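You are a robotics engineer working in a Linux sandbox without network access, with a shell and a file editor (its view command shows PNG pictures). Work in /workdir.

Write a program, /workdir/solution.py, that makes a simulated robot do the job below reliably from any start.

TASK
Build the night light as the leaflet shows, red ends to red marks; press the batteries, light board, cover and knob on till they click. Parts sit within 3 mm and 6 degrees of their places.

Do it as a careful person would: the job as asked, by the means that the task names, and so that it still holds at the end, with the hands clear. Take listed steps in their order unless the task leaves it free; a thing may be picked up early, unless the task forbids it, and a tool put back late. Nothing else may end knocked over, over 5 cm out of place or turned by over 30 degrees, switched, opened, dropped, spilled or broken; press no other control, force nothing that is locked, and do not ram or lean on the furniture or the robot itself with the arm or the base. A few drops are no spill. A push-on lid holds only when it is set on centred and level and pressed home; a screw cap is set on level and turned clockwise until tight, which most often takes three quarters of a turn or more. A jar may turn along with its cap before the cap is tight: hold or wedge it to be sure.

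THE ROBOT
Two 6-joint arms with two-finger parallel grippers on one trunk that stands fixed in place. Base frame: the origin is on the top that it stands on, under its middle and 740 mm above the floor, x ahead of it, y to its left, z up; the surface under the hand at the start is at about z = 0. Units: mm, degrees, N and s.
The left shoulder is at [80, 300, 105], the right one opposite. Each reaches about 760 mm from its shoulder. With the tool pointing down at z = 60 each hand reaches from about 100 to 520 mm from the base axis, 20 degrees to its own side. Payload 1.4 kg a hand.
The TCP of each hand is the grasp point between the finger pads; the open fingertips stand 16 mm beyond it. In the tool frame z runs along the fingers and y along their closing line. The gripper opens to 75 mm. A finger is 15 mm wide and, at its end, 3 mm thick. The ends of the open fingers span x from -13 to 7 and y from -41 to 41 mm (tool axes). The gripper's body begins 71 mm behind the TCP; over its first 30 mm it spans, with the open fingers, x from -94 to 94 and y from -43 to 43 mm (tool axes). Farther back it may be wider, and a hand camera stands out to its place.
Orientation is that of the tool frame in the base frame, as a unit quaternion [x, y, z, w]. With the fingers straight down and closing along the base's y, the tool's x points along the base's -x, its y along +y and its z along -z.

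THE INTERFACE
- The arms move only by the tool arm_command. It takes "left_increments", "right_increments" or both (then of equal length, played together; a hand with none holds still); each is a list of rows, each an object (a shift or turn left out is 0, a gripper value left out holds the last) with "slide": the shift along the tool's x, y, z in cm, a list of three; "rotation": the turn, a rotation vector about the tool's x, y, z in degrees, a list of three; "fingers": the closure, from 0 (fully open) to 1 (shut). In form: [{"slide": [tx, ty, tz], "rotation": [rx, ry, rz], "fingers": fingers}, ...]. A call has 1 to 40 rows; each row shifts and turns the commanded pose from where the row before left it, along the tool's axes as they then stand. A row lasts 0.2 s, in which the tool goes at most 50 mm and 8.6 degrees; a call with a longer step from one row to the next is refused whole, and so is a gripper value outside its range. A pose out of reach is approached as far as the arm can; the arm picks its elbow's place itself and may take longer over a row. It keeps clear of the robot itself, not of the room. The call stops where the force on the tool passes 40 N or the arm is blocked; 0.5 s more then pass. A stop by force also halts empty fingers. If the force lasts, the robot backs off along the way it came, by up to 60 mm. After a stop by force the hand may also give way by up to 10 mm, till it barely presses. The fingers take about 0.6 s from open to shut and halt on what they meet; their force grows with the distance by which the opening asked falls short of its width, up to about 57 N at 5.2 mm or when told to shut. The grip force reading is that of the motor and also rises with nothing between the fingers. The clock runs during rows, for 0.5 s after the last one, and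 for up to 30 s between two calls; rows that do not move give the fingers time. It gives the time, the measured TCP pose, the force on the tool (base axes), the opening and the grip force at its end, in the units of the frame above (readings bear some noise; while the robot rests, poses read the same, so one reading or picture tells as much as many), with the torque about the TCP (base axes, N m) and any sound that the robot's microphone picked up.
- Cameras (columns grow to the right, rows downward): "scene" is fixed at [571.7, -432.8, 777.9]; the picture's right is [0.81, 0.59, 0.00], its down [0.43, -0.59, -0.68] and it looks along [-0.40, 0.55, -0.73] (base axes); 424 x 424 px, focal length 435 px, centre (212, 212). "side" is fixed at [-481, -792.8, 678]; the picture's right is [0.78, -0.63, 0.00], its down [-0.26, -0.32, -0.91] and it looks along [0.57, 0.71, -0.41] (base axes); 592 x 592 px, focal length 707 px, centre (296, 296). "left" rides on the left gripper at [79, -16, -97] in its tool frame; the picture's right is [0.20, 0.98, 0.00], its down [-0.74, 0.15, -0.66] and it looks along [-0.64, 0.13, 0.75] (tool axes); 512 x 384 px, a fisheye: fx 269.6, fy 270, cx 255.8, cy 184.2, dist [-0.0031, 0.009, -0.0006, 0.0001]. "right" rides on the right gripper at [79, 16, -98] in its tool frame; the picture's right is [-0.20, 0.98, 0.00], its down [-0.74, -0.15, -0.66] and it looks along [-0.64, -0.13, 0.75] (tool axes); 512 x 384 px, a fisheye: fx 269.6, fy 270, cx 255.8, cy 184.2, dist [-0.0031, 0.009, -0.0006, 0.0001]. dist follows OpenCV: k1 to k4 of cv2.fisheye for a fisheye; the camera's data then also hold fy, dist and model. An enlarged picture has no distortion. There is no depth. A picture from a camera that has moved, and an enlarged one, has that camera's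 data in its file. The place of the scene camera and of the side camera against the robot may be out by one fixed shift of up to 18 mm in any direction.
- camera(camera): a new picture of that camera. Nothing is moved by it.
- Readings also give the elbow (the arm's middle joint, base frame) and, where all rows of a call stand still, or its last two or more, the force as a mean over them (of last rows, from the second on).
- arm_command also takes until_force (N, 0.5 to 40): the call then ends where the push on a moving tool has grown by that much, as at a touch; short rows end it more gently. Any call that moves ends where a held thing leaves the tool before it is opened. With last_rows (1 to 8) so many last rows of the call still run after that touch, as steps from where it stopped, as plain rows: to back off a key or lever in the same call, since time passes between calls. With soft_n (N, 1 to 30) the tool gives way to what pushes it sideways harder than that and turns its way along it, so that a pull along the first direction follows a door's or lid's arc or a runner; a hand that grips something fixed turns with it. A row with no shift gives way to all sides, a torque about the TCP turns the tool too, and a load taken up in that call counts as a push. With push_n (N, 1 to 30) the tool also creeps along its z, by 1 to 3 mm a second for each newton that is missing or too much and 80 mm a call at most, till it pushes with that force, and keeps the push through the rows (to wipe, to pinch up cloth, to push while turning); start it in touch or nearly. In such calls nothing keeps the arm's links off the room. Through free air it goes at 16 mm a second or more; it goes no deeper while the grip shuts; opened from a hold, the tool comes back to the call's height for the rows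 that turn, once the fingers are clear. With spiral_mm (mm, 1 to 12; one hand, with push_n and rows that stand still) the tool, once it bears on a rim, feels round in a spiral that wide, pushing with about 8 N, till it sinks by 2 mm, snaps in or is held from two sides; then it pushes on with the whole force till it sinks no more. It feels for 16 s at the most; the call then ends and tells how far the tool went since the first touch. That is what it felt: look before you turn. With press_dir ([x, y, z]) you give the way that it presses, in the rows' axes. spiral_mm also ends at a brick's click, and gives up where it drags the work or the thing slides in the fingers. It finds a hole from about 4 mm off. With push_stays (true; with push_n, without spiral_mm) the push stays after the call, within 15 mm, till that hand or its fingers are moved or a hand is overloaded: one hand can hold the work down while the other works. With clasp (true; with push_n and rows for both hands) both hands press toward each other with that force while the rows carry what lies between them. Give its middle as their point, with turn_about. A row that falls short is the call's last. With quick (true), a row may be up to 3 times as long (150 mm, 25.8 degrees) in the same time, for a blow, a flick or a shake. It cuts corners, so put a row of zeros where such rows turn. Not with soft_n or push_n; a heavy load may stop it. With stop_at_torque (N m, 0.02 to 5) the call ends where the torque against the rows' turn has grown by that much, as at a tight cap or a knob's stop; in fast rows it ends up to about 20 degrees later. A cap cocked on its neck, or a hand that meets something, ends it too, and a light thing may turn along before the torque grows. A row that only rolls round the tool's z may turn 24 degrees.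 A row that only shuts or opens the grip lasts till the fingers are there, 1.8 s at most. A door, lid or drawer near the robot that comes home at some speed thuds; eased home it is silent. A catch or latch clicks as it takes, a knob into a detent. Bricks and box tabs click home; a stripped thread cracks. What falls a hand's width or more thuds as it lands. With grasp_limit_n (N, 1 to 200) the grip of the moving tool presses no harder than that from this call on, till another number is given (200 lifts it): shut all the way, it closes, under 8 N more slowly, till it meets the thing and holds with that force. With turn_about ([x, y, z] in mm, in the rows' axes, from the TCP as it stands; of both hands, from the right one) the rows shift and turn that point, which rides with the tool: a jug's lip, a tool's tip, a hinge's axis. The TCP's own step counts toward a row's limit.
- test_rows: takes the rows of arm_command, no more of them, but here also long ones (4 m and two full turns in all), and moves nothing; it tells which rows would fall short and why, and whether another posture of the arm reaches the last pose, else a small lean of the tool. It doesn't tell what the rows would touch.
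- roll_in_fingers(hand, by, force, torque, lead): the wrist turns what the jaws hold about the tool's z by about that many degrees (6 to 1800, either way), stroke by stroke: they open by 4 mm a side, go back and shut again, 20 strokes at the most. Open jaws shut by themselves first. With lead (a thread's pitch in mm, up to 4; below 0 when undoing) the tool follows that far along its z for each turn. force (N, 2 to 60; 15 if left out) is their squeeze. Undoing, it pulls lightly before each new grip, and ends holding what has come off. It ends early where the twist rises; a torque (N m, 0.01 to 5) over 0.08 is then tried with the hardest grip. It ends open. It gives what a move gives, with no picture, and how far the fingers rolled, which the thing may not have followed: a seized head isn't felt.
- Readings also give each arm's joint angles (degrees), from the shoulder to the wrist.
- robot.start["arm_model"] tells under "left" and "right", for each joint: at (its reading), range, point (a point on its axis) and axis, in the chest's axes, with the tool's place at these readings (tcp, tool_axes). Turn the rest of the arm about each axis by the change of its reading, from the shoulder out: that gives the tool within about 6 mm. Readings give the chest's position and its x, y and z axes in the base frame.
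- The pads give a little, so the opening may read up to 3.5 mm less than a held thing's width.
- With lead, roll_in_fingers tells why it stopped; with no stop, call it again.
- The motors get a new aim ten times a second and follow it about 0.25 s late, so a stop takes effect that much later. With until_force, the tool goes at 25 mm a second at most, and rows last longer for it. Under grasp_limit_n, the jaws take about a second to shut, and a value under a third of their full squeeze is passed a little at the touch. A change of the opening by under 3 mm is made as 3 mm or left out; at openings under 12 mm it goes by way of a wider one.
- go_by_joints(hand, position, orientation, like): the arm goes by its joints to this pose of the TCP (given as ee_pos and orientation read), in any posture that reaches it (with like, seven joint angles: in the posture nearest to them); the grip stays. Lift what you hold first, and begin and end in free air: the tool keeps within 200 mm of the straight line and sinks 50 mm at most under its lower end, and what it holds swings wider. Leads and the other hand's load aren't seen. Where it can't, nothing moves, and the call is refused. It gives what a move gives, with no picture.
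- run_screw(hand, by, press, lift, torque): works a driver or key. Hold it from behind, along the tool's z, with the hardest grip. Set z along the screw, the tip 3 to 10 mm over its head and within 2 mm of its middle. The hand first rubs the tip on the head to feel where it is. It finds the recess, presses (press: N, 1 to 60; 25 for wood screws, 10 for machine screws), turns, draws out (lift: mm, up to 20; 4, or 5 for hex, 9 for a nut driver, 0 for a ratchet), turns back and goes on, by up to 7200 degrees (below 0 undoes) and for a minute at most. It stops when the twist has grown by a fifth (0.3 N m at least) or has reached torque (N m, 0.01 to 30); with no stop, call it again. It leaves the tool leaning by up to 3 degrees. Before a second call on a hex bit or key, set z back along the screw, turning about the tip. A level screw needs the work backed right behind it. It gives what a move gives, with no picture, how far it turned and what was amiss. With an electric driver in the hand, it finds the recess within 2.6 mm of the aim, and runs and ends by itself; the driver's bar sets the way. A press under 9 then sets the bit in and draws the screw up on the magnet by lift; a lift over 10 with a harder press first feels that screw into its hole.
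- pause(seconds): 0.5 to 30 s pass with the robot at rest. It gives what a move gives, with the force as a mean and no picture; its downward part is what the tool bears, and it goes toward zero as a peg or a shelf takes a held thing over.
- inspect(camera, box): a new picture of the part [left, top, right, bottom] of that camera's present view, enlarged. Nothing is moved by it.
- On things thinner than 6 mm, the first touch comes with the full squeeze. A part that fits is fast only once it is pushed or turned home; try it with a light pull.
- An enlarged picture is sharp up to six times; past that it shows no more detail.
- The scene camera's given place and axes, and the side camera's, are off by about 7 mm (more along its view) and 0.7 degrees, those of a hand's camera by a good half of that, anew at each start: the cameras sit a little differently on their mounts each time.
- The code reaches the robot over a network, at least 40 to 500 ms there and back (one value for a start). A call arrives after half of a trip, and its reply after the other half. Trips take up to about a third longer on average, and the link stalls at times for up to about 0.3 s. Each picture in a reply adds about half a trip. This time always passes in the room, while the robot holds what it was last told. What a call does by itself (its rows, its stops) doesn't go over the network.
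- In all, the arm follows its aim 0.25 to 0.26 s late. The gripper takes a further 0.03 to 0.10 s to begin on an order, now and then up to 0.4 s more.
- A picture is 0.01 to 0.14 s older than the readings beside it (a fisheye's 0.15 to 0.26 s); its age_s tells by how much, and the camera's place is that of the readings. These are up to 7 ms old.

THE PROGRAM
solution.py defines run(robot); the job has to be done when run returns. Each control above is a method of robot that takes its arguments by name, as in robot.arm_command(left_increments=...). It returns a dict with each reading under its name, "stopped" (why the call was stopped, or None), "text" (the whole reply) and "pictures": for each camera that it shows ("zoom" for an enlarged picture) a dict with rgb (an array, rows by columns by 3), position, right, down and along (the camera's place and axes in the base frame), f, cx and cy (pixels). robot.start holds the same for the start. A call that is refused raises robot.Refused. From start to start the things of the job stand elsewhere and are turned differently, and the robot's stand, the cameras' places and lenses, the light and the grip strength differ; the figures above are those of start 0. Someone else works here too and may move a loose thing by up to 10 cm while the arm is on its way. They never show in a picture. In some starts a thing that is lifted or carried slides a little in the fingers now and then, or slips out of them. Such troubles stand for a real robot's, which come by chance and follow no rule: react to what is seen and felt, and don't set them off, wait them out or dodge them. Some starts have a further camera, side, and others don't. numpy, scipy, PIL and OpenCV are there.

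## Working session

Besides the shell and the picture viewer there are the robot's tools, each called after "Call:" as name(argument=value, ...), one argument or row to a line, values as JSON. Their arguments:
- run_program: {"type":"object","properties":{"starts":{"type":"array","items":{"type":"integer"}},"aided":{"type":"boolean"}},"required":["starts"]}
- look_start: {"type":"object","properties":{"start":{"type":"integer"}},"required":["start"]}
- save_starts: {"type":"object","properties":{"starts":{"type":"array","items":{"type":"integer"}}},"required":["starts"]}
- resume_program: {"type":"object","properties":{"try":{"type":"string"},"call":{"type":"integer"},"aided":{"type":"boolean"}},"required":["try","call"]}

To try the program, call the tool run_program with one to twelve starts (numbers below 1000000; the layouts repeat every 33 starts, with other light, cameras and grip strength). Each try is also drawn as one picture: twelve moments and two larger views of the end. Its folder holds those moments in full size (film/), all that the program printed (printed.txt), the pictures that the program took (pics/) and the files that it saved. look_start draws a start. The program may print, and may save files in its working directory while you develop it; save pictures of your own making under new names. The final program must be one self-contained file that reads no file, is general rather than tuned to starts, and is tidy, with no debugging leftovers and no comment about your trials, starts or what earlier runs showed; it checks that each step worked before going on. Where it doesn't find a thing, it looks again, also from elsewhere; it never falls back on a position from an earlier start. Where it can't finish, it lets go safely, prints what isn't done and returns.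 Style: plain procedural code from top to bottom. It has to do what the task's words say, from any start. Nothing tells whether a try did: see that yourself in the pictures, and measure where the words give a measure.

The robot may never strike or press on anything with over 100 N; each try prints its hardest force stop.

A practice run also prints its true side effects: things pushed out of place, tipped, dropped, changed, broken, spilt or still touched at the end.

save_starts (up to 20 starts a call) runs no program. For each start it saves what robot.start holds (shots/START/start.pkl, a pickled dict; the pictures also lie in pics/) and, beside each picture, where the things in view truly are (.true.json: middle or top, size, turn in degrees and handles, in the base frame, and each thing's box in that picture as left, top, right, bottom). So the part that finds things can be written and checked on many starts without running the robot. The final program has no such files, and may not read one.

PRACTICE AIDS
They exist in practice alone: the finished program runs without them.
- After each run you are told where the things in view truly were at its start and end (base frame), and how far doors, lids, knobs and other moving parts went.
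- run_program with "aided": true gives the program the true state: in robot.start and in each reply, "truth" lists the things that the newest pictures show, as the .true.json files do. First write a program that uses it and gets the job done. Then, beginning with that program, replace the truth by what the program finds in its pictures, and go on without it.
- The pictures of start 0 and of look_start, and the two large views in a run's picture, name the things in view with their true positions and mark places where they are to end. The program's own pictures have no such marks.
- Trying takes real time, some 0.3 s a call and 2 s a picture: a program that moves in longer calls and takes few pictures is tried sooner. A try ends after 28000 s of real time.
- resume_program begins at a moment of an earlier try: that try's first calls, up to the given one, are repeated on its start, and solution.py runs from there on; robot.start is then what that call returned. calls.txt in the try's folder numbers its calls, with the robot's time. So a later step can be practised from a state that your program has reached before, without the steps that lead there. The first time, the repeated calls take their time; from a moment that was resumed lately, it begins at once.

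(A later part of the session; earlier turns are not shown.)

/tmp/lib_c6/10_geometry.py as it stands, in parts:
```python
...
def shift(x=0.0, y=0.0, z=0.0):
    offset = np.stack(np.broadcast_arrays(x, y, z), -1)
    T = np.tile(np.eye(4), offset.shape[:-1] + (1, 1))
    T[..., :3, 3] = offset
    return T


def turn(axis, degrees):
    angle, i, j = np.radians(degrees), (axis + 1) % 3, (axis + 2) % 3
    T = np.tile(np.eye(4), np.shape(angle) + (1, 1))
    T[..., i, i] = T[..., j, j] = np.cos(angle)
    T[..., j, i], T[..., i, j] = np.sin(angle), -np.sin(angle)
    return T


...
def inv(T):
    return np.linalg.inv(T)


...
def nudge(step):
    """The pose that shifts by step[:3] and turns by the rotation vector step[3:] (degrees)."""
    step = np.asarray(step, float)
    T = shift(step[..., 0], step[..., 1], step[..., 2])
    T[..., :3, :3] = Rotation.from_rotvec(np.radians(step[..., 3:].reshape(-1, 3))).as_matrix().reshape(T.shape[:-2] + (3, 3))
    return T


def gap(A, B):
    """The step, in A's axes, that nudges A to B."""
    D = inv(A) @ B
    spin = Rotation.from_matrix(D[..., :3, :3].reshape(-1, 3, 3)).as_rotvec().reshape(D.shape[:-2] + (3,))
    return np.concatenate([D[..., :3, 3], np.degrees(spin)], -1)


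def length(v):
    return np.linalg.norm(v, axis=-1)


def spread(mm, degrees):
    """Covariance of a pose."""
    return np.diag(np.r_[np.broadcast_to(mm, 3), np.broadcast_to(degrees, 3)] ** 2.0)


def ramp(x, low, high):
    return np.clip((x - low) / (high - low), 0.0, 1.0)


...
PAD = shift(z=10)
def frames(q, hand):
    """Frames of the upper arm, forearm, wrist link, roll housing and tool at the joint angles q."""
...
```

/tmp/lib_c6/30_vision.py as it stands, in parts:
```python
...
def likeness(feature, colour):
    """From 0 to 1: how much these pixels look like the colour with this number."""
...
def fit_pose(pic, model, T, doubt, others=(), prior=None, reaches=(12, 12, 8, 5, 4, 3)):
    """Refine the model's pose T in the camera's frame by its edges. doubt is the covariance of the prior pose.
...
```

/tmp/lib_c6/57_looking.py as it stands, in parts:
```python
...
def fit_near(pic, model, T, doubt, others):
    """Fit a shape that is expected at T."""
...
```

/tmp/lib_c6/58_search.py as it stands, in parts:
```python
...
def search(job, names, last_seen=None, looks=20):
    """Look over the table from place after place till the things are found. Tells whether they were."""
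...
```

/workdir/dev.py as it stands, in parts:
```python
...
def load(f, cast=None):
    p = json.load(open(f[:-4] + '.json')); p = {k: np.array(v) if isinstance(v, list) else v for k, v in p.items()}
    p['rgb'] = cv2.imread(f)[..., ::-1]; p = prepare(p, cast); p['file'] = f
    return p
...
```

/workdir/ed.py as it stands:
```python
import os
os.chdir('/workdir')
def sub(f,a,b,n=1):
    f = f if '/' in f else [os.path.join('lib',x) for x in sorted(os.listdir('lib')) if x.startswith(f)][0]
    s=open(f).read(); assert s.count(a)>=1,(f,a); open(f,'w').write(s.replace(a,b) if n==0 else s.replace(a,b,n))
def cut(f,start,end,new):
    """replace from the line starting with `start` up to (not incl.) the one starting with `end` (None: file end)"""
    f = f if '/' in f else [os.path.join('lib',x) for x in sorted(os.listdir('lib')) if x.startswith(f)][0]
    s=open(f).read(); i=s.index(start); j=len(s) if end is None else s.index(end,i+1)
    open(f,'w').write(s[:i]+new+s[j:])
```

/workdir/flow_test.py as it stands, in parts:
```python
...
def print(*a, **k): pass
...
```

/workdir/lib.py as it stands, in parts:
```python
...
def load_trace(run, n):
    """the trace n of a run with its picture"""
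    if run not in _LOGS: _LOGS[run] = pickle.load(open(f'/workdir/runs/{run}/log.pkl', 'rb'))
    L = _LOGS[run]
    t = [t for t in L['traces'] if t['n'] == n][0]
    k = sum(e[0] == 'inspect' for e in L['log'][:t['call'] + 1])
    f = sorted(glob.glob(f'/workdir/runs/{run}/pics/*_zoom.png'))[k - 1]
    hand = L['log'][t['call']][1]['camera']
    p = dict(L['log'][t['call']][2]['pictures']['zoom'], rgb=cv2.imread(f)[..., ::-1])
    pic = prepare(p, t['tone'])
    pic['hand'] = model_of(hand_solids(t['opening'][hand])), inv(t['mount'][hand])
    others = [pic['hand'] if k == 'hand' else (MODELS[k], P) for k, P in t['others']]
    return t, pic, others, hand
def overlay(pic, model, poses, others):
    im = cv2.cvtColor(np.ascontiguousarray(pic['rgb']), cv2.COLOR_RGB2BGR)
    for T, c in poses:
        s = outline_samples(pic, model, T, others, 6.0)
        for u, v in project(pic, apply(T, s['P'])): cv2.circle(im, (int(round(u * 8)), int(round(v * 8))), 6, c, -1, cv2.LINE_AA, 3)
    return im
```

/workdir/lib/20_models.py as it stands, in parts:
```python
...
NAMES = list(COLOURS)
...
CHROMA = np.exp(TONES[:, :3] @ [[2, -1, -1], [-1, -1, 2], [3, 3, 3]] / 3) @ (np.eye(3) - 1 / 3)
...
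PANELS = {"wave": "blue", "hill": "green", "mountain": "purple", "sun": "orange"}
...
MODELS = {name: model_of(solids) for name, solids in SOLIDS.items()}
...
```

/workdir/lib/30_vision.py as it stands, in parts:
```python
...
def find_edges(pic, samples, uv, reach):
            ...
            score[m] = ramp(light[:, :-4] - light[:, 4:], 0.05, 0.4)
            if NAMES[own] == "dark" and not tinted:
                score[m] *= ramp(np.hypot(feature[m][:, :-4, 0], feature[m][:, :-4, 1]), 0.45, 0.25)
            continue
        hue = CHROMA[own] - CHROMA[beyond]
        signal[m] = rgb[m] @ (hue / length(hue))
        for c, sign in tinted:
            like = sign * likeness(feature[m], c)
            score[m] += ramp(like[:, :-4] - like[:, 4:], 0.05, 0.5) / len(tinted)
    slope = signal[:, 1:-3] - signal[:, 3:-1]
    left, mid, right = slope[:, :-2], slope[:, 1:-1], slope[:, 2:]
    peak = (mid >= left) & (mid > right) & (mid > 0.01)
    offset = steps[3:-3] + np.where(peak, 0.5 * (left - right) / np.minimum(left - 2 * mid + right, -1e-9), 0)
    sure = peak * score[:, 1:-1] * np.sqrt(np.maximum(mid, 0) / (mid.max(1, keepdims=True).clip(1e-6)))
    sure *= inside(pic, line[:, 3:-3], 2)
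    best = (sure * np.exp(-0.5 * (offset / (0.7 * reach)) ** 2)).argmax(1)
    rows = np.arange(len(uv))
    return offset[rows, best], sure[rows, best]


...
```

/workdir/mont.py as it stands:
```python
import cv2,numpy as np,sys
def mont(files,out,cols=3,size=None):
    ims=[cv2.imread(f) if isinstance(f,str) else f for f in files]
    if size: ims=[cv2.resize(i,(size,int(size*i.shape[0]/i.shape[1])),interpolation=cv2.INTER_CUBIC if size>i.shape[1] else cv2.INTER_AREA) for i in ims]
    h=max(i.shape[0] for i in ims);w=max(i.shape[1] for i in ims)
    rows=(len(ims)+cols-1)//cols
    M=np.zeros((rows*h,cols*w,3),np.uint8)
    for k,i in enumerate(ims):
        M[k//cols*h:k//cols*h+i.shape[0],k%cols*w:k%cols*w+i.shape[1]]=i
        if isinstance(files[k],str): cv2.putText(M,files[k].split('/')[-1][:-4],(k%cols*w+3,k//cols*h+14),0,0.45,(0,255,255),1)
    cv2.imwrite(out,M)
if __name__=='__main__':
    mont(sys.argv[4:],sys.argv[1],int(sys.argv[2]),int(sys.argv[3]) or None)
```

```bash
cd /workdir && cp -r lib /tmp/lib_c7 && cat > vis_eval.py <<'EOF'
exec(open('/workdir/lib.py').read())
from collections import defaultdict
out = {}
for run in sorted(glob.glob('runs/018*')):
    run = run[5:]
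    L = pickle.load(open(f'runs/{run}/log.pkl', 'rb'))
    for t in L['traces']:
        if t['name'] in PANELS and t['tag'] in ('observe', 'UNSEEN'):
            t, pic, others, hand = load_trace(run, t['n'])
            f = fit_near(pic, MODELS[t['name']], t['T'], spread((1.3, 0.9, 0.9), (2, 0.6, 0.8)), others)
            out[run, t['n'], t['name'], t['tag']] = f['share'], gap(t['T'], f['pose'])
pickle.dump(out, open(sys.argv[1], 'wb'))
if len(sys.argv) > 2:
    old = pickle.load(open(sys.argv[2], 'rb'))
    for name in PANELS:
        v = np.array([(old[k][0], out[k][0], length(old[k][1][:3]), length(out[k][1][:3])) for k in out if k[2] == name])
        print(name, len(v), 'share', np.percentile(v[:, 0], [0, 10, 25, 50]), np.percentile(v[:, 1], [0, 10, 25, 50]), 'off', np.percentile(v[:, 2], [50, 75]), np.percentile(v[:, 3], [50, 75]))
    for k in out:
        if k[3] == 'UNSEEN' or out[k][0] < 0.6: print(k, '%.2f -> %.2f' % (old[k][0], out[k][0]), old[k][1].round(1), out[k][1].round(1))
EOF
python vis_eval.py /tmp/e0.pkl
python - <<'EOF'
from ed import *
sub('30','''            score[m] += ramp(like[:, :-4] - like[:, 4:], 0.05, 0.5) / len(tinted)
''','''            score[m] += ramp(like[:, :-4] - like[:, 4:], 0.05, 0.5) / len(tinted)
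        if NAMES[own] in PANELS.values():
            vivid = np.maximum(rgb[m] @ CHROMA[own], 1e-3)
            paler = ramp(vivid[:, 4:] / vivid[:, :-4], 0.8, 0.5) * likeness(feature[m][:, :-4], own)
            score[m] = np.maximum(score[m], 0.6 * paler)
''')
EOF
python vis_eval.py /tmp/e1.pkl /tmp/e0.pkl
```

```text
wave 26 share [0.   0.01 0.91 0.96] [0.   0.01 0.91 0.96] off [0.77 1.1 ] [0.78 1.09]
hill 29 share [0.03 0.53 0.69 0.83] [0.03 0.53 0.69 0.88] off [1.   3.23] [1.  3.2]
mountain 23 share [0.02 0.54 0.63 0.78] [0.02 0.57 0.69 0.77] off [0.77 1.07] [0.77 1.1 ]
sun 48 share [0.01 0.08 0.37 0.75] [0.02 0.07 0.66 0.92] off [1.31 2.6 ] [1.32 3.  ]
('018_start47', 92, 'sun', 'UNSEEN') 0.27 -> 0.55 [-0.1  1.4 -0.5  1.  -0.7  2. ] [ 0.3  0.2 -1.   0.7 -2.4  0.6]
('018_start49', 86, 'mountain', 'observe') 0.57 -> 0.57 [ 1.1 -0.9 -0.7  0.2 -0.3 -0.7] [ 1.  -0.9 -0.6  0.1 -0.3 -0.7]
('018_start49', 106, 'wave', 'UNSEEN') 1.00 -> 1.00 [ 0.2 -0.1  0.  -0.8  0.   0.1] [ 0.2 -0.1  0.  -0.8  0.   0.1]
('018_start50', 99, 'hill', 'UNSEEN') 0.65 -> 0.65 [ 2.1 -1.3 -2.1  0.1  5.6  0.9] [ 2.  -1.3 -2.1  0.1  5.7  0.9]
('018_start50', 100, 'hill', 'UNSEEN') 1.00 -> 1.00 [-8.6  0.9  9.1  0.8 10.8  0.3] [-8.6  0.9  9.1  0.8 10.8  0.3]
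('018_start50', 101, 'hill', 'UNSEEN') 0.93 -> 0.93 [-6.9  2.  10.5  0.3 10.6  0.4] [-6.9  2.  10.5  0.3 10.6  0.4]
('018_start50', 102, 'hill', 'UNSEEN') 1.00 -> 1.00 [-9.3  2.1  9.2  1.3 10.3  0.6] [-9.3  2.1  9.2  1.3 10.3  0.6]
('018_start50', 116, 'mountain', 'observe') 0.36 -> 0.51 [-0.2  0.9  0.5  1.9 -0.2 -0.1] [-6.6 -4.4 -1.3 -3.  -0.4  2.5]
('018_start52', 65, 'hill', 'UNSEEN') 0.54 -> 0.52 [ 3.2  1.  -2.4  1.5  1.7  0.8] [ 3.8  1.1 -3.   1.7  1.7  0.8]
('018_start52', 80, 'sun', 'UNSEEN') 0.53 -> 0.81 [-0.5 -0.1 -0.4 -0.1 -0.4  0.1] [-0.1 -0.  -0.7 -0.1  0.2  0. ]
('018_start52', 83, 'wave', 'UNSEEN') 0.00 -> 0.00 [ 0.  0.  0. -0. -0. -0.] [ 0.  0.  0. -0. -0. -0.]
('018_start53', 84, 'mountain', 'UNSEEN') 0.54 -> 0.68 [-0.2 -2.1  1.1 -1.6 -0.5 -0.5] [-0.1 -1.6  1.  -1.3 -0.6 -0.4]
('018_start54', 80, 'sun', 'UNSEEN') 0.75 -> 0.69 [-6.6 -3.6 -0.9 -0.9 -1.5  0.3] [-7.1 -0.3  1.   0.4 -4.  -0.4]
('018_start54', 81, 'sun', 'UNSEEN') 0.95 -> 0.95 [-1.  -0.8  4.9  0.1 -7.8  0. ] [-1.  -0.8  4.8  0.1 -7.8  0. ]
('018_start54', 82, 'sun', 'UNSEEN') 0.74 -> 0.83 [-3.7  0.3  3.2  0.6 -4.7 -0.2] [-1.1 -0.1  4.9  0.3 -6.6 -0.2]
('018_start54', 83, 'sun', 'UNSEEN') 0.36 -> 0.93 [-6.  -0.9  4.3  0.  -2.1  0.6] [-5.2 -0.8  4.4  0.  -2.8  0.5]
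('018_start54', 86, 'sun', 'UNSEEN') 0.39 -> 0.97 [ 0.3 -0.1  0.8 -0.1  0.1 -0.1] [ 0.3  0.   0.7 -0.   0.2 -0. ]
('018_start54', 88, 'sun', 'UNSEEN') 0.38 -> 0.46 [ 6.3 -1.3  2.1  0.   1.7 -2.1] [ 0.5  0.6  0.8  0.8  0.8 -0.2]
('018_start54', 89, 'sun', 'UNSEEN') 0.51 -> 0.82 [ 1.  -0.   0.6 -0.1 -0.2  0. ] [ 1.1 -0.   0.4 -0.1 -0.1 -0. ]
('018_start54', 95, 'sun', 'UNSEEN') 0.33 -> 0.55 [ 5.9 -0.3  2.3  0.8  1.8 -1.5] [ 0.5  0.   0.5  0.8 -0.1 -0.1]
('018_start54', 103, 'sun', 'UNSEEN') 0.41 -> 0.89 [ 0.6 -1.   0.4 -1.7 -0.2 -1.5] [ 0.9  0.3 -0.2 -0.  -0.1 -0.5]
('018_start54', 104, 'sun', 'UNSEEN') 0.48 -> 0.98 [ 0.2  0.7 -0.3  0.   0.1 -0.4] [ 0.3  0.8 -0.7  0.1 -0.1 -0.5]
('018_start54', 105, 'sun', 'UNSEEN') 0.34 -> 0.58 [-0.6 -1.2  0.6 -1.3 -0.6 -0.3] [-0.6 -1.3  0.2 -1.4 -0.4 -0.2]
('018_start55', 99, 'hill', 'observe') 0.50 -> 0.53 [ 1.1 -4.4 -0.7 -3.6  0.5  0.4] [ 0.9 -4.2 -0.7 -3.5  0.9  0.3]
('018_start55', 115, 'wave', 'UNSEEN') 0.00 -> 0.00 [ 0. -0.  0. -0. -0. -0.] [ 0. -0.  0. -0. -0. -0.]
('018_start56', 79, 'sun', 'UNSEEN') 0.46 -> 0.97 [ 0.2 -0.1 -0.1  0.1  0.  -0.3] [-2.1  0.1  2.4  0.2 -0.2 -0.3]
('018_start57', 79, 'wave', 'observe') 0.15 -> 0.15 [-8.3 -0.9 -0.4  0.9 -0.7  0.4] [-8.3 -0.9 -0.4  0.9 -0.7  0.4]
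('018_start57', 87, 'hill', 'observe') 0.03 -> 0.03 [ 0.   0.   0.  -0.1  0.  -0.1] [ 0.   0.  -0.  -0.1  0.  -0.1]
('018_start57', 200, 'mountain', 'observe') 0.56 -> 0.57 [16.5 -4.1  6.6  0.5  4.7 -0.9] [16.6 -4.1  6.5  0.5  4.7 -0.9]
('018_start57', 205, 'sun', 'observe') 0.19 -> 0.20 [-10.3  12.4   0.5   1.   -0.1  -8. ] [-10.3  12.3   0.6   1.1  -0.1  -8.2]
('018_start57', 206, 'sun', 'observe') 0.08 -> 0.06 [-0.7 -3.7  0.5 -7.3  0.1  3.3] [-0.4 -2.9  0.4 -5.7  0.1  2.3]
('018_start57', 207, 'sun', 'observe') 0.05 -> 0.06 [-1.2  0.2 -0.6 -2.3 -0.5  2.1] [-0.7  5.7 -0.7 -0.1 -0.3  4.7]
('018_start57', 241, 'sun', 'observe') 0.11 -> 0.09 [-10.1 -15.2   3.   -4.3  -0.8  -6.2] [ -3.1 -16.3   3.9  -4.5  -1.2  -3.7]
('018_start57', 242, 'sun', 'observe') 0.07 -> 0.07 [ 3.1 -0.1 -1.  -0.4 -3.2 -2.2] [ 3.1 -0.  -1.  -0.3 -3.2 -2.2]
('018_start57', 247, 'sun', 'UNSEEN') 0.01 -> 0.02 [-0.   0.2  0.  -0.5 -0.  -0.1] [ 0.2  4.7  0.5 -5.4  0.3 -2.1]
('018_start57', 248, 'sun', 'observe') 0.05 -> 0.04 [-1.3 -2.1  0.2  1.8 -0.2  1.3] [ 0.1 -3.2  0.3  0.1  0.2  3.1]
('018_start57', 250, 'wave', 'UNSEEN') 0.00 -> 0.00 [0. 0. 0. 0. 0. 0.] [0. 0. 0. 0. 0. 0.]
('018_start57', 251, 'wave', 'observe') 0.02 -> 0.01 [ 0.4 -0.7  0.1  2.8  0.  -0.6] [ 0.3 -0.8  0.1  2.6  0.  -0.4]
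('018_start57', 252, 'hill', 'observe') 0.03 -> 0.03 [ 1.4 -0.7 -0.1 -0.3  0.3  0.2] [ 1.4 -0.7 -0.1 -0.3  0.3  0.2]
('018_start57', 253, 'mountain', 'observe') 0.02 -> 0.02 [-0.   0.1  0.  -1.  -0.   0.1] [-0.   0.1  0.  -1.  -0.   0.1]
('018_start57', 254, 'sun', 'observe') 0.07 -> 0.07 [ 5.2 -1.2  1.5  7.4  1.6 -1.9] [ 4.5 -2.8  0.5  7.3  1.8 -5.3]
('018_start58', 73, 'hill', 'observe') 0.59 -> 0.59 [ 0.3  1.1 -0.5  0.2  0.3  0.6] [ 0.3  1.1 -0.5  0.2  0.3  0.6]
```

```bash
cd /workdir && ls runs/018_start57/pics | tail -5; ls runs/018_start57/pics | wc -l; cat > t.py <<'EOF'
exec(open('/workdir/lib.py').read())
import re
def flat(G):
    nrm = G[:3, 1] * np.sign(G[1, 1])
    F = PAD @ nudge(np.r_[0, 0, 0, np.degrees(np.cross(nrm, (0, 1, 0)))]) @ inv(PAD) @ G
    return shift(y=-F[1, 3]) @ F
for run in sorted(glob.glob('runs/018*')):
    if '57' in run: continue
    L = pickle.load(open(run + '/log.pkl', 'rb')); tr = {t['n']: t for t in L['traces']}
    first = None; done = set()
    for l in open(run + '/said.txt'):
        if '=====' in l: first = None; cnt = 0
        if ' try ' in l: cnt = 9
        m = re.search(r'#(\d+) held (wave|hill|mountain|sun)', l)
        if not m or cnt >= 2 or tr[int(m[1])]['call'] in done: continue
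        done.add(tr[int(m[1])]['call']); cnt += 1
        t, pic, others, hand = load_trace(run[5:], int(m[1])); M = t['mount'][hand]
        if first is None: first = M @ t['T']
        grip = first
        slopes = gap(grip, PAD @ nudge(0.01 * np.eye(6)) @ inv(PAD) @ grip).T / 0.01
        f = fit_pose(pic, MODELS[m[2]], inv(M) @ grip, slopes @ spread((0.7, 1, 0.7), (1, 0.4, 1)) @ slopes.T, others, reaches=(20, 14, 10, 8, 5, 4, 3))
        print(run[9:], hand, '%-8s' % m[2], m[1], '%.2f' % f['share'], gap(PAD, M @ f['pose'] @ inv(grip) @ PAD).round(2), 'pad at', (inv(grip) @ PAD)[:3, 3].round(0) * [np.sign(grip[0, 0]) * -1, 1, 1])
EOF
python t.py
```

```text
995_zoom.png
997_left.json
997_left.png
998_zoom.json
998_zoom.png
544
start47 right wave     68 0.88 [ 0.07 -0.01  0.13 -0.1  -0.02  0.07] pad at [ 0.  0. 38.]
start47 right wave     70 1.00 [ 0.07  0.01  0.07  0.02 -0.17  0.  ] pad at [ 0.  0. 38.]
start47 right hill     75 0.79 [ 0.73 -0.12  0.19  0.13 -0.05 -0.13] pad at [35. -0. 61.]
start47 right hill     77 0.89 [ 0.63 -0.16  0.2   0.   -0.15 -0.11] pad at [35. -0. 61.]
start47 right mountain 81 1.00 [-0.52 -0.01 -0.83  0.36  0.35 -0.  ] pad at [36. -0. 82.]
start47 right mountain 83 0.57 [-0.06 -0.99 -0.05  2.69  0.08  0.53] pad at [36. -0. 82.]
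start47 right sun      87 0.98 [-0.29  0.01 -0.18  0.21  0.24  0.04] pad at [-27.   0. 103.]
start47 right sun      89 0.98 [-0.21 -0.04 -0.16  0.04  0.24 -0.03] pad at [-27.   0. 103.]
start49 right wave     65 0.84 [ 0.53 -0.09  0.33 -0.21  0.01  0.07] pad at [ 0. -0. 38.]
start49 right wave     67 0.97 [ 0.5  -0.14  0.39 -0.02 -0.12  0.04] pad at [ 0. -0. 38.]
start49 right hill     73 0.84 [-0.17 -0.05 -0.02 -0.15  0.06 -0.17] pad at [36.  0. 60.]
start49 right hill     75 0.84 [-0.65 -0.11  0.22  0.86  0.01 -0.33] pad at [36.  0. 60.]
start49 left mountain 82 0.78 [ 0.85 -0.06  0.06  0.04  0.14  0.05] pad at [-37.  -0.  84.]
start49 left mountain 84 0.70 [ 0.91 -0.02  0.22  0.03  0.08  0.13] pad at [-37.  -0.  84.]
start49 left sun      100 0.92 [ 0.49  0.02  0.16  0.03 -0.11 -0.03] pad at [-21.  -0. 106.]
start49 left sun      102 0.93 [ 0.53 -0.01  0.12 -0.11 -0.05  0.02] pad at [-21.  -0. 106.]
start50 right wave     62 0.90 [ 0.08 -0.09  0.08  0.18  0.01 -0.01] pad at [-0. -0. 37.]
start50 right wave     64 0.95 [ 1.5   0.56  0.79  0.25 -0.18 -0.1 ] pad at [-0. -0. 37.]
start50 right hill     68 0.68 [ 0.51  0.85  0.36  0.27 -0.1   0.81] pad at [35.  0. 60.]
start50 right hill     70 0.72 [-0.06  1.08  0.06  0.39  0.1   0.04] pad at [35.  0. 60.]
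start50 right hill     94 0.82 [-0.24  0.23  0.26  0.19 -0.02 -0.07] pad at [34.  0. 62.]
start50 right hill     97 0.59 [-0.41  0.23  0.17  0.41  0.08 -0.08] pad at [34.  0. 62.]
start50 right hill     106 1.00 [ 0.05 -0.06  0.02  0.08  0.06 -0.02] pad at [-35.   0.  61.]
start50 right hill     108 0.74 [ 0.02 -0.13 -0.01  0.21 -0.01 -1.02] pad at [-35.   0.  61.]
start50 right mountain 112 0.95 [ 0.23  0.06 -0.21 -0.11  0.05  0.04] pad at [36. -0. 81.]
start50 right mountain 114 0.98 [ 0.3  -0.09 -0.18 -0.04 -0.02 -0.02] pad at [36. -0. 81.]
start50 right sun      118 0.99 [ 0.64 -0.03 -0.45 -0.32  0.06  0.16] pad at [50.  0. 73.]
start50 right sun      120 0.58 [ 0.56 -0.14 -0.47 -0.24 -0.03  0.14] pad at [50.  0. 73.]
start52 right wave     54 0.99 [ 0.08 -0.02  0.34 -0.12 -0.11  0.12] pad at [ 1.  0. 37.]
start52 right wave     57 0.95 [ 0.09 -0.05  0.04  0.03 -0.14  0.06] pad at [ 1.  0. 37.]
start52 right hill     61 0.82 [ 0.24 -0.1   0.1   0.01 -0.02 -0.22] pad at [34.  0. 61.]
start52 right hill     63 0.78 [ 0.26 -0.08  0.12  0.06 -0.19 -0.26] pad at [34.  0. 61.]
start52 right mountain 68 0.92 [-0.06  0.09  0.15  0.35 -0.12 -0.09] pad at [36.  0. 82.]
start52 right mountain 70 0.96 [ 0.15  0.1   0.6   0.1  -0.51  0.36] pad at [36.  0. 82.]
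start52 left sun      74 0.99 [ 0.84  0.09  0.11 -0.09 -0.14  0.05] pad at [-20.   0. 105.]
start52 left sun      77 0.86 [ 0.3   0.14  0.07  0.05 -0.2   0.08] pad at [-20.   0. 105.]
start53 right wave     56 1.00 [ 0.01 -0.07  0.3  -0.13 -0.07  0.05] pad at [ 1. -0. 38.]
start53 right wave     58 0.95 [ 0.03 -0.02  0.23  0.09 -0.2  -0.13] pad at [ 1. -0. 38.]
start53 right hill     63 0.81 [ 0.98 -0.05  0.23  0.18 -0.03 -0.23] pad at [35.  0. 61.]
start53 right hill     65 0.89 [ 0.9  -0.1   0.21 -0.06 -0.   -0.21] pad at [35.  0. 61.]
start53 right mountain 69 0.93 [ 0.07 -0.    0.35  0.15  0.06 -0.13] pad at [36.  0. 82.]
start53 right mountain 71 0.64 [0.37 0.12 0.02 2.41 0.1  0.12] pad at [36.  0. 82.]
start53 right sun      76 0.93 [ 0.05 -0.06 -0.35  0.08  0.06 -0.26] pad at [50. -0. 72.]
start53 right sun      78 0.96 [ 0.78  0.02  1.31  0.   -0.67 -0.06] pad at [50. -0. 72.]
start54 right wave     54 0.64 [ 0.01 -0.1   0.11  0.07  0.02  0.09] pad at [-0.  0. 38.]
start54 right wave     56 0.85 [ 0.19  0.01  0.18 -0.2  -0.03  0.  ] pad at [-0.  0. 38.]
start54 right hill     60 0.77 [ 0.14 -0.05  0.03  0.13  0.02 -0.15] pad at [35. -0. 61.]
start54 right hill     62 0.34 [-0.63 -0.55 -0.28  4.12  0.07 -1.68] pad at [35. -0. 61.]
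start54 right mountain 68 0.91 [ 0.28  0.11  0.37 -0.11  0.11 -0.19] pad at [35. -0. 81.]
start54 right mountain 70 0.95 [ 0.35 -0.03  0.14 -0.01  0.09 -0.05] pad at [35. -0. 81.]
start54 right sun      74 0.92 [-0.    0.12  0.38 -0.04  0.05 -0.2 ] pad at [ 29.   0. 102.]
start54 right sun      76 0.79 [-0.11  0.2   0.1  -0.18 -0.01 -0.28] pad at [ 29.   0. 102.]
start54 left sun      97 0.78 [ 0.4   0.04  0.09 -0.24  0.17 -0.08] pad at [-20.   0. 104.]
start54 left sun      100 0.83 [ 0.28  0.06  0.24 -0.1   0.29  0.14] pad at [-20.   0. 104.]
start55 right wave     89 0.84 [ 0.22 -0.19  0.09  0.29 -0.06  0.19] pad at [-1.  0. 38.]
start55 right wave     91 1.00 [ 0.29 -0.18  0.06  0.03 -0.2   0.17] pad at [-1.  0. 38.]
start55 right hill     95 0.82 [ 0.78 -0.01  0.21  0.19 -0.18 -0.31] pad at [34.  0. 61.]
start55 right hill     97 0.78 [ 1.18 -0.11  0.12  0.06 -0.1  -0.09] pad at [34.  0. 61.]
start55 right mountain 102 0.66 [ 0.83  0.18  0.54 -0.48  0.11 -1.12] pad at [-37.   0.  83.]
start55 right mountain 104 0.69 [ 0.99 -0.18  0.28 -0.08  0.1  -0.19] pad at [-37.   0.  83.]
start55 right sun      109 0.83 [ 0.49 -0.11  0.11 -0.06 -0.15 -0.11] pad at [  0.  -0. 113.]
start55 right sun      111 0.71 [ 0.52 -0.15  0.1  -0.1  -0.07  0.02] pad at [  0.  -0. 113.]
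start56 right wave     56 0.82 [ 0.12 -0.09  0.05  0.16  0.02  0.24] pad at [-0. -0. 37.]
start56 right wave     59 0.86 [ 1.29  0.48  0.4   0.55 -0.12  0.11] pad at [-0. -0. 37.]
start56 right hill     63 0.83 [ 0.14  0.05 -0.12  0.07 -0.07 -0.14] pad at [35.  0. 60.]
start56 right hill     65 0.71 [-0.63 -0.05 -0.18 -0.13  0.2  -0.25] pad at [35.  0. 60.]
start56 right mountain 69 0.76 [ 0.12  0.26  0.57 -0.44  0.03 -0.89] pad at [-36.  -0.  83.]
start56 right mountain 71 0.89 [ 0.18  0.01  0.16 -0.06  0.03 -0.11] pad at [-36.  -0.  83.]
start56 right sun      75 0.95 [ 0.32 -0.14 -0.02  0.01  0.06 -0.18] pad at [ 28.  -0. 103.]
start56 right sun      77 1.00 [ 0.3  -0.19  0.5  -0.11 -0.08 -0.03] pad at [ 28.  -0. 103.]
start58 right wave     60 0.92 [ 0.07 -0.16  0.15 -0.   -0.05 -0.14] pad at [-1.  0. 38.]
start58 right wave     62 0.92 [ 1.71  0.61  0.97  1.09 -0.67  0.02] pad at [-1.  0. 38.]
start58 right hill     67 0.95 [ 0.69 -0.2   0.26 -0.13  0.   -0.43] pad at [-35.  -0.  61.]
start58 right hill     69 0.86 [ 0.78 -0.21  0.34 -0.06  0.05 -0.28] pad at [-35.  -0.  61.]
start58 right mountain 76 0.84 [ 0.8  -0.37  0.13 -0.2   0.02 -0.11] pad at [-36.   0.  84.]
start58 right mountain 78 0.78 [ 0.86 -0.3   0.3  -0.1   0.09 -0.2 ] pad at [-36.   0.  84.]
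start58 right sun      83 0.98 [ 1.51 -0.16  0.36 -0.05 -0.25 -0.15] pad at [ -1.   0. 112.]
start58 right sun      85 0.86 [ 1.51 -0.23  0.26  0.   -0.32 -0.08] pad at [ -1.   0. 112.]
start62 right wave     59 1.00 [-0.41 -0.12  0.14 -0.14 -0.07 -0.29] pad at [ 1. -0. 37.]
start62 right wave     62 0.95 [ 0.16  0.07  0.57  0.41 -0.16 -0.03] pad at [ 1. -0. 37.]
start62 right hill     66 0.76 [-0.03 -0.18  0.2  -0.28  0.03 -0.56] pad at [34.  0. 62.]
start62 right hill     69 0.95 [ 0.04 -0.29  0.04 -0.19 -0.15 -0.46] pad at [34.  0. 62.]
start62 right mountain 74 0.79 [ 0.89  0.1   0.43 -0.39  0.02 -0.45] pad at [-0. -0. 86.]
start62 right mountain 77 0.57 [-0.41 -0.41 -0.05  2.19 -0.29 -0.14] pad at [-0. -0. 86.]
start62 right sun      83 0.72 [ 0.22 -0.26 -0.72 -0.19  0.14  0.06] pad at [ 28.  -0. 101.]
start62 right sun      85 0.76 [ 0.17 -0.29 -0.67 -0.09  0.1  -0.08] pad at [ 28.  -0. 101.]
start62 right sun      89 0.71 [ 1.76 -0.43 -3.1  -0.35  0.13 -0.21] pad at [ 28.   0. 104.]
start62 right sun      92 0.96 [ 2.96  0.05 -2.   -0.68 -0.28 -0.13] pad at [ 28.   0. 104.]
```

```bash
cd /workdir && python - <<'EOF'
from ed import *
sub('./lib.py',"sorted(glob.glob(f'/workdir/runs/{run}/pics/*_zoom.png'))[k - 1]","sorted(glob.glob(f'/workdir/runs/{run}/pics/*_zoom.png'), key=lambda f: int(os.path.basename(f).split('_')[0]))[k - 1]")
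EOF
cat > t.py <<'EOF'
exec(open('/workdir/lib.py').read())
def study(run, n0, ns):
    t, pic, others, hand = load_trace(run, n0); M = t['mount'][hand]; grip = M @ t['T']; name = t['name']
    slopes = gap(grip, PAD @ nudge(0.01 * np.eye(6)) @ inv(PAD) @ grip).T / 0.01
    ims = []
    for n in ns:
        t, pic, others, hand = load_trace(run, n)
        res = []
        for x in (-6, 0, 6):
          for z in (-4, 0, 4, 8):
            for a in (-8, -4, 0, 4, 8):
                G = PAD @ shift(x, 0, z) @ turn(Y, a) @ inv(PAD) @ grip
                f = fit_pose(pic, MODELS[name], inv(M) @ G, slopes @ spread((3, 0.12, 3), (0.15, 2, 0.15)) @ slopes.T, others, reaches=(10, 8, 5, 4, 3))
                res.append((f['share'], f['count'], gap(PAD, M @ f['pose'] @ inv(grip) @ PAD), gap(grip, M @ f['pose']), f['pose']))
        res.sort(key=lambda r: -r[0])
        print(run, n, name)
        for r in res[:7]: print('   %.2f' % r[0], r[1], r[2].round(1), r[3].round(1))
        f = f'v/s{len(glob.glob("v/s*.png"))}.png'
        cv2.imwrite(f, overlay(pic, MODELS[name], [(inv(M) @ grip, (255, 0, 255)), (res[0][4], (0, 255, 255))], others))
study('018_start50', 68, (68, 70, 72))
study('018_start54', 74, (74, 76))
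study('018_start62', 89, (89,))
EOF
rm -f v/*.png; python t.py; python mont.py v/a.png 3 512 v/s?.png
```

```text
018_start50 68 hill
   0.76 65 [-2.3  0.   9.3  0.1 -3.4  0.1] [  5.9  -0.  -11.2  -0.1  -3.4  -0.1]
   0.76 65 [-2.4 -0.  10.   0.1 -3.2  0. ] [  5.8  -0.1 -11.8  -0.1  -3.2  -0. ]
   0.76 65 [-2.6 -0.  10.2  0.1 -3.2  0. ] [  6.   -0.1 -12.   -0.1  -3.2  -0. ]
   0.76 65 [-2.5 -0.1 10.7  0.1 -2.9  0. ] [  5.7  -0.1 -12.4  -0.1  -2.9  -0. ]
   0.76 65 [-2.3 -0.  10.5  0.1 -2.9  0.1] [  5.4  -0.1 -12.2  -0.1  -2.9  -0.1]
   0.75 66 [-2.8 -0.1 10.8  0.1 -3.   0. ] [  5.9  -0.1 -12.6  -0.1  -3.   -0. ]
   0.75 66 [-2.2  0.1  8.5  0.1 -5.5 -0.1] [  8.1  -0.1 -11.6  -0.1  -5.5   0.1]
018_start50 70 hill
   0.77 88 [-0.7  0.1 10.5 -0.1  3.4  0.2] [-2.9  0.3 -8.3  0.1  3.4 -0.2]
   0.76 88 [-0.3  0.1 11.5 -0.   4.7  0.2] [-4.5  0.3 -8.5  0.   4.7 -0.2]
   0.76 88 [ 0.9  0.1 13.6 -0.   6.6  0.2] [-7.6  0.2 -9.3  0.   6.6 -0.2]
   0.76 87 [-1.1  0.1 11.2 -0.1  3.5  0.1] [-2.6  0.2 -9.   0.1  3.5 -0.1]
   0.76 87 [-1.7  0.1 11.3 -0.   4.8  0.2] [-3.2  0.3 -8.2  0.   4.8 -0.2]
   0.75 87 [-0.9  0.2  7.7 -0.1  1.3  0.1] [-0.4  0.3 -6.9  0.1  1.3 -0.1]
   0.75 86 [-0.   0.1 12.9 -0.   5.8  0.2] [-5.9  0.2 -9.2  0.   5.8 -0.2]
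018_start50 72 hill
   0.99 68 [-2.4 -0.  10.   0.  -4.2 -0. ] [  6.9  -0.1 -12.4  -0.   -4.2   0. ]
   0.97 71 [-2.1  0.   9.   0.  -5.4 -0.1] [  7.9  -0.1 -12.   -0.   -5.4   0.1]
   0.97 69 [-2.2  0.   8.5  0.  -5.6 -0.1] [  8.2  -0.1 -11.6  -0.   -5.6   0.1]
   0.97 69 [-2.3  0.   9.3  0.  -5.3 -0.1] [  8.   -0.1 -12.2  -0.   -5.3   0.1]
   0.97 68 [-2.5  0.   8.8  0.  -5.5 -0.1] [  8.4  -0.1 -11.9  -0.   -5.5   0.1]
   0.97 68 [-2.6 -0.   9.5  0.  -5.2 -0.1] [  8.2  -0.1 -12.4  -0.   -5.2   0.1]
   0.95 70 [-1.8  0.   8.   0.  -6.  -0.1] [  8.3  -0.1 -11.3  -0.   -6.    0.1]
018_start54 74 sun
   0.98 123 [-0.6 -0.1  2.2 -0.1  0.7 -0.2] [-0.6  0.  -1.8  0.1  0.7  0.2]
   0.97 124 [-0.3 -0.1  1.8 -0.1  0.8 -0.1] [-1.1  0.1 -1.4  0.1  0.8  0.1]
   0.97 122 [-0.5 -0.1  1.8 -0.1  0.6 -0.2] [-0.5  0.  -1.5  0.1  0.6  0.2]
   0.97 122 [-0.3  0.   1.2 -0.1  1.2 -0.1] [-1.8  0.1 -0.6  0.1  1.2  0.1]
   0.96 124 [-0.1  0.   0.8 -0.1  0.4 -0.1] [-0.7  0.1 -0.6  0.1  0.4  0.1]
   0.96 123 [-0.2 -0.   1.3 -0.1  0.7 -0.1] [-1.   0.1 -1.   0.1  0.7  0.1]
   0.96 123 [-0.1  0.   1.1 -0.1  0.5 -0.1] [-0.8  0.1 -0.9  0.1  0.5  0.1]
018_start54 76 sun
   0.80 102 [-0.4  0.   1.4 -0.2  1.5 -0.2] [-2.2  0.3 -0.6  0.2  1.5  0.2]
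   0.80 103 [-0.4 -0.   1.7 -0.2  0.7 -0.2] [-0.8  0.3 -1.4  0.2  0.7  0.2]
   0.80 103 [-0.5 -0.1  2.2 -0.3  1.  -0.2] [-1.3  0.3 -1.7  0.3  1.   0.2]
   0.80 102 [-0.5 -0.1  2.1 -0.3  0.9 -0.2] [-1.1  0.3 -1.6  0.3  0.9  0.2]
   0.80 101 [-0.3  0.1  1.1 -0.2  1.3 -0.2] [-1.9  0.3 -0.5  0.2  1.3  0.2]
   0.79 104 [-0.1  0.   0.9 -0.2  0.3 -0.2] [-0.4  0.3 -0.7  0.2  0.3  0.2]
   0.79 104 [-0.1  0.   1.  -0.2  0.3 -0.2] [-0.6  0.3 -0.8  0.2  0.3  0.2]
018_start62 89 sun
   0.77 106 [ 2.5 -0.1 -4.4 -0.1  0.4 -0.2] [-4.9 -0.1  3.1  0.1  0.4  0.2]
   0.76 106 [ 2.5 -0.1 -4.4 -0.2  0.3 -0.2] [-4.6 -0.1  3.1  0.1  0.3  0.2]
   0.76 106 [ 2.5 -0.1 -4.3 -0.2  0.3 -0.2] [-4.6 -0.1  3.   0.1  0.3  0.2]
   0.76 106 [ 2.5 -0.1 -4.5 -0.2  0.3 -0.2] [-4.7 -0.1  3.1  0.1  0.3  0.2]
   0.76 106 [ 2.5 -0.1 -4.5 -0.1  0.3 -0.2] [-4.8 -0.1  3.1  0.1  0.3  0.2]
   0.76 105 [ 2.5 -0.1 -4.5 -0.1  0.2 -0.2] [-4.6 -0.1  3.1  0.1  0.2  0.2]
   0.76 105 [ 2.6 -0.1 -4.6 -0.1  0.3 -0.2] [-4.7 -0.1  3.2  0.1  0.3  0.2]
```

View /workdir/v/a.png

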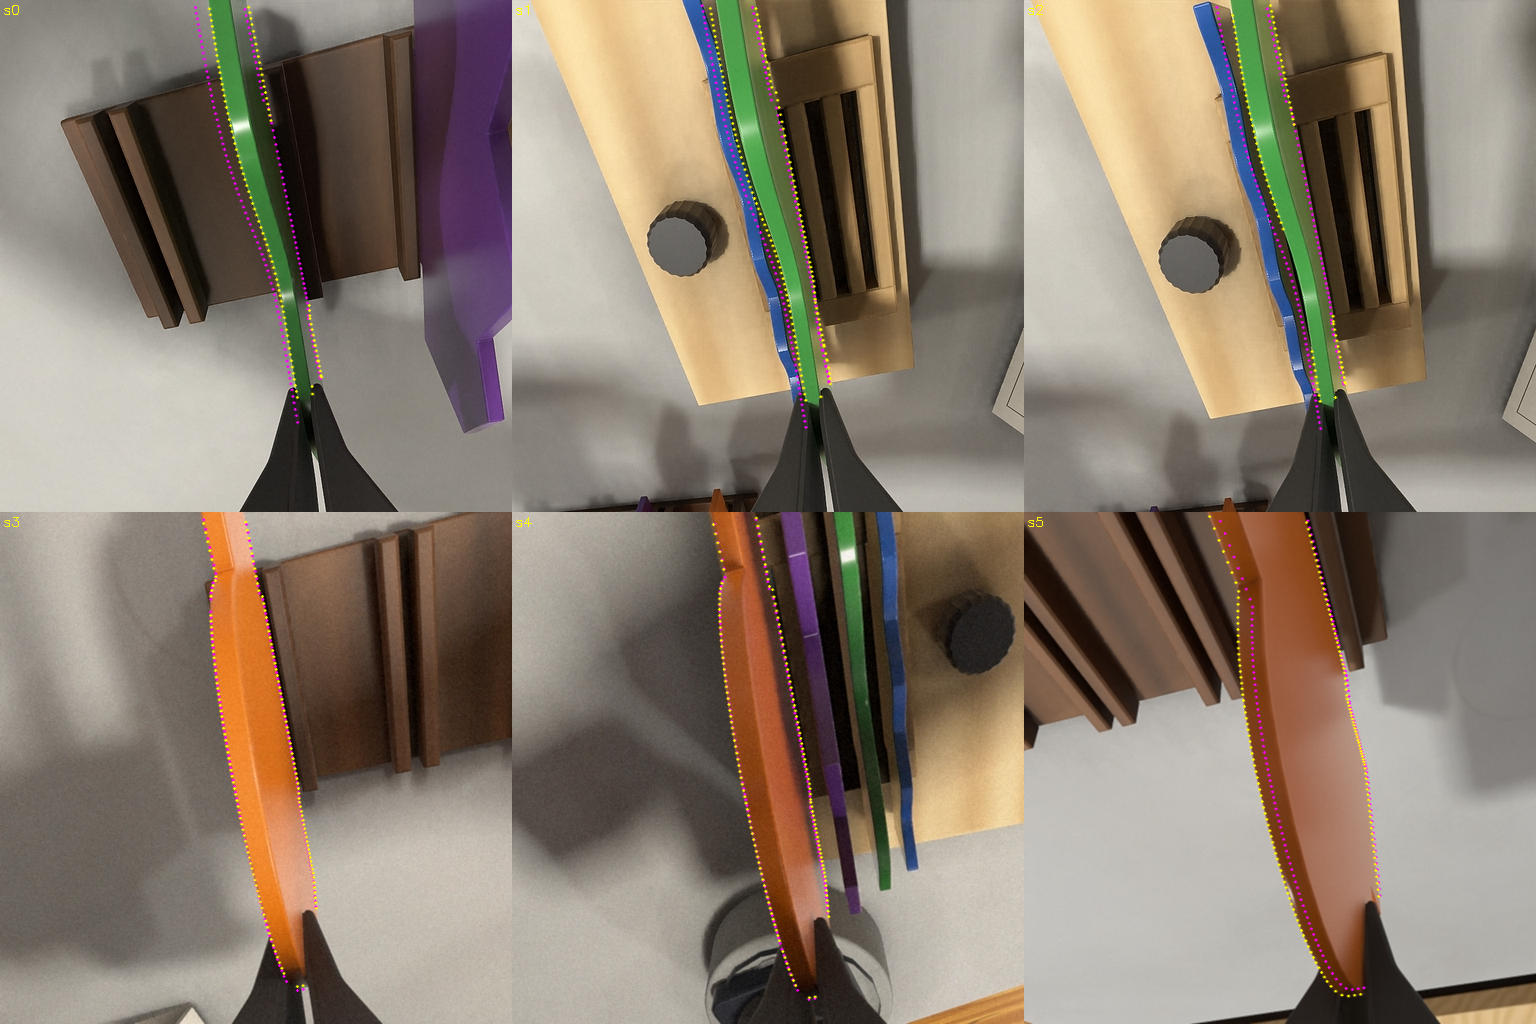

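```bash
cd /workdir && cat > panel_eval.py <<'EOF'
exec(open('/workdir/lib.py').read())
import re
def flat(G):
    nrm = G[:3, 1] * np.sign(G[1, 1])
    F = PAD @ nudge(np.r_[0, 0, 0, np.degrees(np.cross(nrm, (0, 1, 0)))]) @ inv(PAD) @ G
    return shift(y=-F[1, 3]) @ F
def held_fit(pic, name, grip, M, others, down):
    slopes = gap(grip, PAD @ nudge(0.01 * np.eye(6)) @ inv(PAD) @ grip).T / 0.01
    still = fit_pose(pic, MODELS[name], inv(M) @ grip, slopes @ spread((0.5, 0.2, 0.5), (0.25, 0.3, 0.25)) @ slopes.T, others, reaches=(8, 6, 4, 3))
    fits = [fit_pose(pic, MODELS[name], inv(M) @ PAD @ shift(*down * mm) @ turn(Y, a) @ inv(PAD) @ grip, slopes @ spread((3, 0.12, 3), (0.15, 2, 0.15)) @ slopes.T, others, reaches=(10, 8, 5, 4, 3)) for mm in (-4, 3, 9) for a in (-5, 0, 5)]
    best = max(fits, key=lambda f: f['share'])
    return still, best
for run in sorted(glob.glob('runs/' + sys.argv[1])):
    L = pickle.load(open(run + '/log.pkl', 'rb')); tr = {t['n']: t for t in L['traces']}
    grip = None; done = set(); out = ''; tries = 0
    for l in open(run + '/said.txt'):
        if '=====' in l:
            if out: print(out)
            grip = None; out = ''; tries = 0
        if ' try ' in l: tries += 1; out += ' |' if out else ''
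        m = re.search(r'#(\d+) held (wave|hill|mountain|sun)', l)
        if not m or tr[int(m[1])]['call'] in done or tries > 1: continue
        done.add(tr[int(m[1])]['call'])
        t, pic, others, hand = load_trace(run[5:], int(m[1])); M = t['mount'][hand]
        if grip is None: grip = first = flat(M @ t['T']); out = '%s %-8s' % (run[5:], m[2])
        down = -frames(t['q'][hand], hand)[-1][2, :3] * (1, 0, 1)
        still, best = held_fit(pic, m[2], grip, M, others, down)
        moved = best['share'] > still['share'] + 0.12 and best['share'] > 0.6
        out += '  #%s %.2f/%.2f' % (m[1], still['share'], best['share'])
        if moved:
            grip = flat(M @ best['pose']); out += ' ' + str(gap(first, grip)[[0, 2, 4]].round(1))
    if out: print(out)
EOF
time python panel_eval.py '018*'; python panel_eval.py '016*' | grep '\['
```

```text
018_start47 wave      #68 0.89/0.91  #70 1.00/1.00 |
018_start47 hill      #75 0.79/0.79  #77 0.89/0.89 |
018_start47 mountain  #81 1.00/1.00  #83 0.77/0.74 |
018_start47 sun       #87 0.98/1.00  #89 0.98/0.98 |
018_start49 wave      #65 0.86/0.89  #67 0.97/0.97 |  #69 0.93/0.93 |
018_start49 hill      #73 0.84/0.83  #75 0.83/0.62 |  #77 0.79/0.80 |
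018_start49 mountain  #82 0.78/0.80  #84 0.70/0.72 |
018_start49 sun       #100 0.92/0.94  #102 0.94/0.97 |
018_start50 wave      #62 0.90/0.92  #64 0.90/0.97 |
018_start50 hill      #68 0.66/0.76  #70 0.68/0.75 |  #72 0.50/0.97 [  7.1 -12.5  -4.3] | | | | | | |
018_start50 hill      #94 0.81/0.81  #97 0.56/0.59 |
018_start50 hill      #106 1.00/1.00  #108 0.76/0.75 |
018_start50 mountain  #112 0.95/0.95  #114 0.98/0.99 |
018_start50 sun       #118 0.99/1.00  #120 0.61/0.64 |
018_start52 wave      #54 0.99/1.00  #57 0.95/1.00 |
018_start52 hill      #61 0.81/0.82  #63 0.78/0.79 |
018_start52 mountain  #68 0.92/0.92  #70 0.93/1.00 |
018_start52 sun       #74 0.99/0.99  #77 0.86/0.86 |
018_start53 wave      #56 0.99/1.00  #58 0.96/0.97 |
018_start53 hill      #63 0.81/0.83  #65 0.90/0.89 |
018_start53 mountain  #69 0.93/0.93  #71 0.78/0.70 |
018_start53 sun       #76 0.93/0.94  #78 0.94/1.00 |
018_start54 wave      #54 0.63/0.74  #56 0.93/0.94 |
018_start54 hill      #60 0.77/0.78  #62 0.61/0.64 |
018_start54 mountain  #68 0.92/0.92  #70 0.99/0.99 |
018_start54 sun       #74 0.93/0.96  #76 0.78/0.80 |  #78 0.71/0.77 |
018_start54 sun       #97 0.80/0.94 [-1.8 -0.5  1.1]  #100 0.94/0.96 |
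018_start55 wave      #89 0.84/0.87  #91 1.00/1.00 |
018_start55 hill      #95 0.82/0.82  #97 0.79/0.80 |
018_start55 mountain  #102 0.59/0.59  #104 0.70/0.72 |
018_start55 sun       #109 0.83/0.83  #111 0.71/0.73 |
018_start56 wave      #56 0.83/0.81  #59 0.82/0.98 [-0.9 -6.6  0.3] |
018_start56 hill      #63 0.83/0.82  #65 0.70/0.74 |
018_start56 mountain  #69 0.62/0.71  #71 0.89/0.92 |
018_start56 sun       #75 0.95/0.96  #77 0.99/1.00 |
018_start57 wave      #75 1.00/1.00  #77 1.00/1.00 |
018_start57 hill      #81 0.91/0.91  #83 0.92/0.95 |  #85 0.96/0.96 |
018_start57 mountain  #91 0.95/0.95  #93 0.96/0.97 |
018_start57 mountain  #96 0.90/0.96  #98 0.95/0.96 |  #100 0.97/0.98 | | | | | |
018_start57 mountain  #114 0.85/0.90  #116 0.94/0.96 |  #118 0.96/0.98 | | | | | |
018_start57 mountain  #133 0.85/0.92  #136 0.95/0.96 |  #138 0.96/0.97 | | | | | |
018_start57 mountain  #153 0.91/0.96  #155 0.97/0.98 |  #157 0.95/1.00 | | | | | |
018_start57 mountain  #171 0.84/0.88  #173 0.96/0.97 |  #175 0.96/0.98 | | | | | |
018_start57 mountain  #191 0.83/0.86  #194 0.95/0.97 |  #196 0.94/0.98 | |
018_start57 sun       #208 0.99/1.00  #211 0.99/1.00 |  #214 0.98/0.98 | | | | | | |
018_start57 sun       #243 0.97/0.98  #245 0.94/0.93 |
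018_start58 wave      #60 0.92/0.93  #62 0.83/0.98 [-0.1 -5.9 -0.7] |
018_start58 hill      #67 0.94/0.95  #69 0.86/0.88 |  #71 0.98/0.96 |
018_start58 mountain  #76 0.84/0.85  #78 0.78/0.78 |
018_start58 sun       #83 0.98/0.99  #85 0.86/0.86 |  #87 0.76/0.76 |
018_start62 wave      #59 1.00/1.00  #62 0.95/1.00 |
018_start62 hill      #66 0.77/0.78  #69 0.95/0.95 |
018_start62 mountain  #74 0.73/0.68  #77 0.64/0.63 |
018_start62 sun       #83 0.69/0.76  #85 0.72/0.74 |
018_start62 sun       #89 0.58/0.76 [-4.5  3.1  0.2]  #92 1.00/1.00 |
016_start36 sun       #88 0.63/0.64  #91 0.47/0.61 [ 7.1 -3.8 -4.4]  #94 0.58/0.58  #97 0.58/0.57  #100 0.58/0.58  #103 0.57/0.57  #106 0.55/0.56  #109 0.61/0.61  #112 0.61/0.61  #116 0.59/0.58  #119 0.53/0.55  #122 0.57/0.60  #125 0.57/0.58  #128 0.54/0.57  #131 0.53/0.58
016_start37 wave      #58 0.68/0.79  #60 0.59/1.00 [-6.5 -2.4 -0. ]
016_start37 sun       #79 0.84/0.84  #83 0.95/0.97  #86 1.00/1.00  #89 0.79/0.96 [-6.8  0.5  2.5]  #92 0.94/0.96  #95 0.93/0.93  #98 0.94/0.94  #101 0.92/0.94  #104 0.96/0.97  #108 0.91/0.91  #111 0.96/0.95  #114 0.95/0.96  #117 0.96/0.97  #120 0.92/0.94  #123 0.93/0.94  #126 0.98/0.97  #129 0.97/0.97  #133 0.97/0.97  #136 0.95/0.97  #139 0.97/0.96  #142 0.96/0.97  #145 0.89/0.93  #148 0.93/0.92  #151 0.92/0.94  #154 0.93/0.96  #158 0.85/0.87  #161 0.94/0.93  #164 0.93/0.94  #167 0.94/0.96  #170 0.92/0.93  #173 0.92/0.95  #176 0.95/0.95  #179 0.97/0.97  #183 0.92/0.96  #186 0.75/0.99 [-17.7   2.    7.9]  #189 0.68/0.93 [-3.3 -0.1  1.4]  #192 1.00/1.00  #195 0.94/0.98  #197 0.97/0.98  #199 0.97/0.98  #201 0.98/0.98  #210 0.93/1.00  #213 0.81/0.99 [-12.5   0.9   5.5]  #216 1.00/1.00
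016_start40 hill      #58 0.95/0.97  #60 0.62/0.75 [ 0.5  0.7 -1.4]
016_start43 wave      #60 0.93/0.93  #62 0.89/0.98  #64 0.82/0.98 [-2.8 -5.5  1.1]
016_start43 mountain  #75 0.88/0.89  #77 0.50/0.77 [-5.5 -2.8  3.6]  #79 0.63/0.63  #81 0.73/0.76  #83 0.68/0.71
real	1m41.895s
user	3m16.792s
sys	0m0.480s
```

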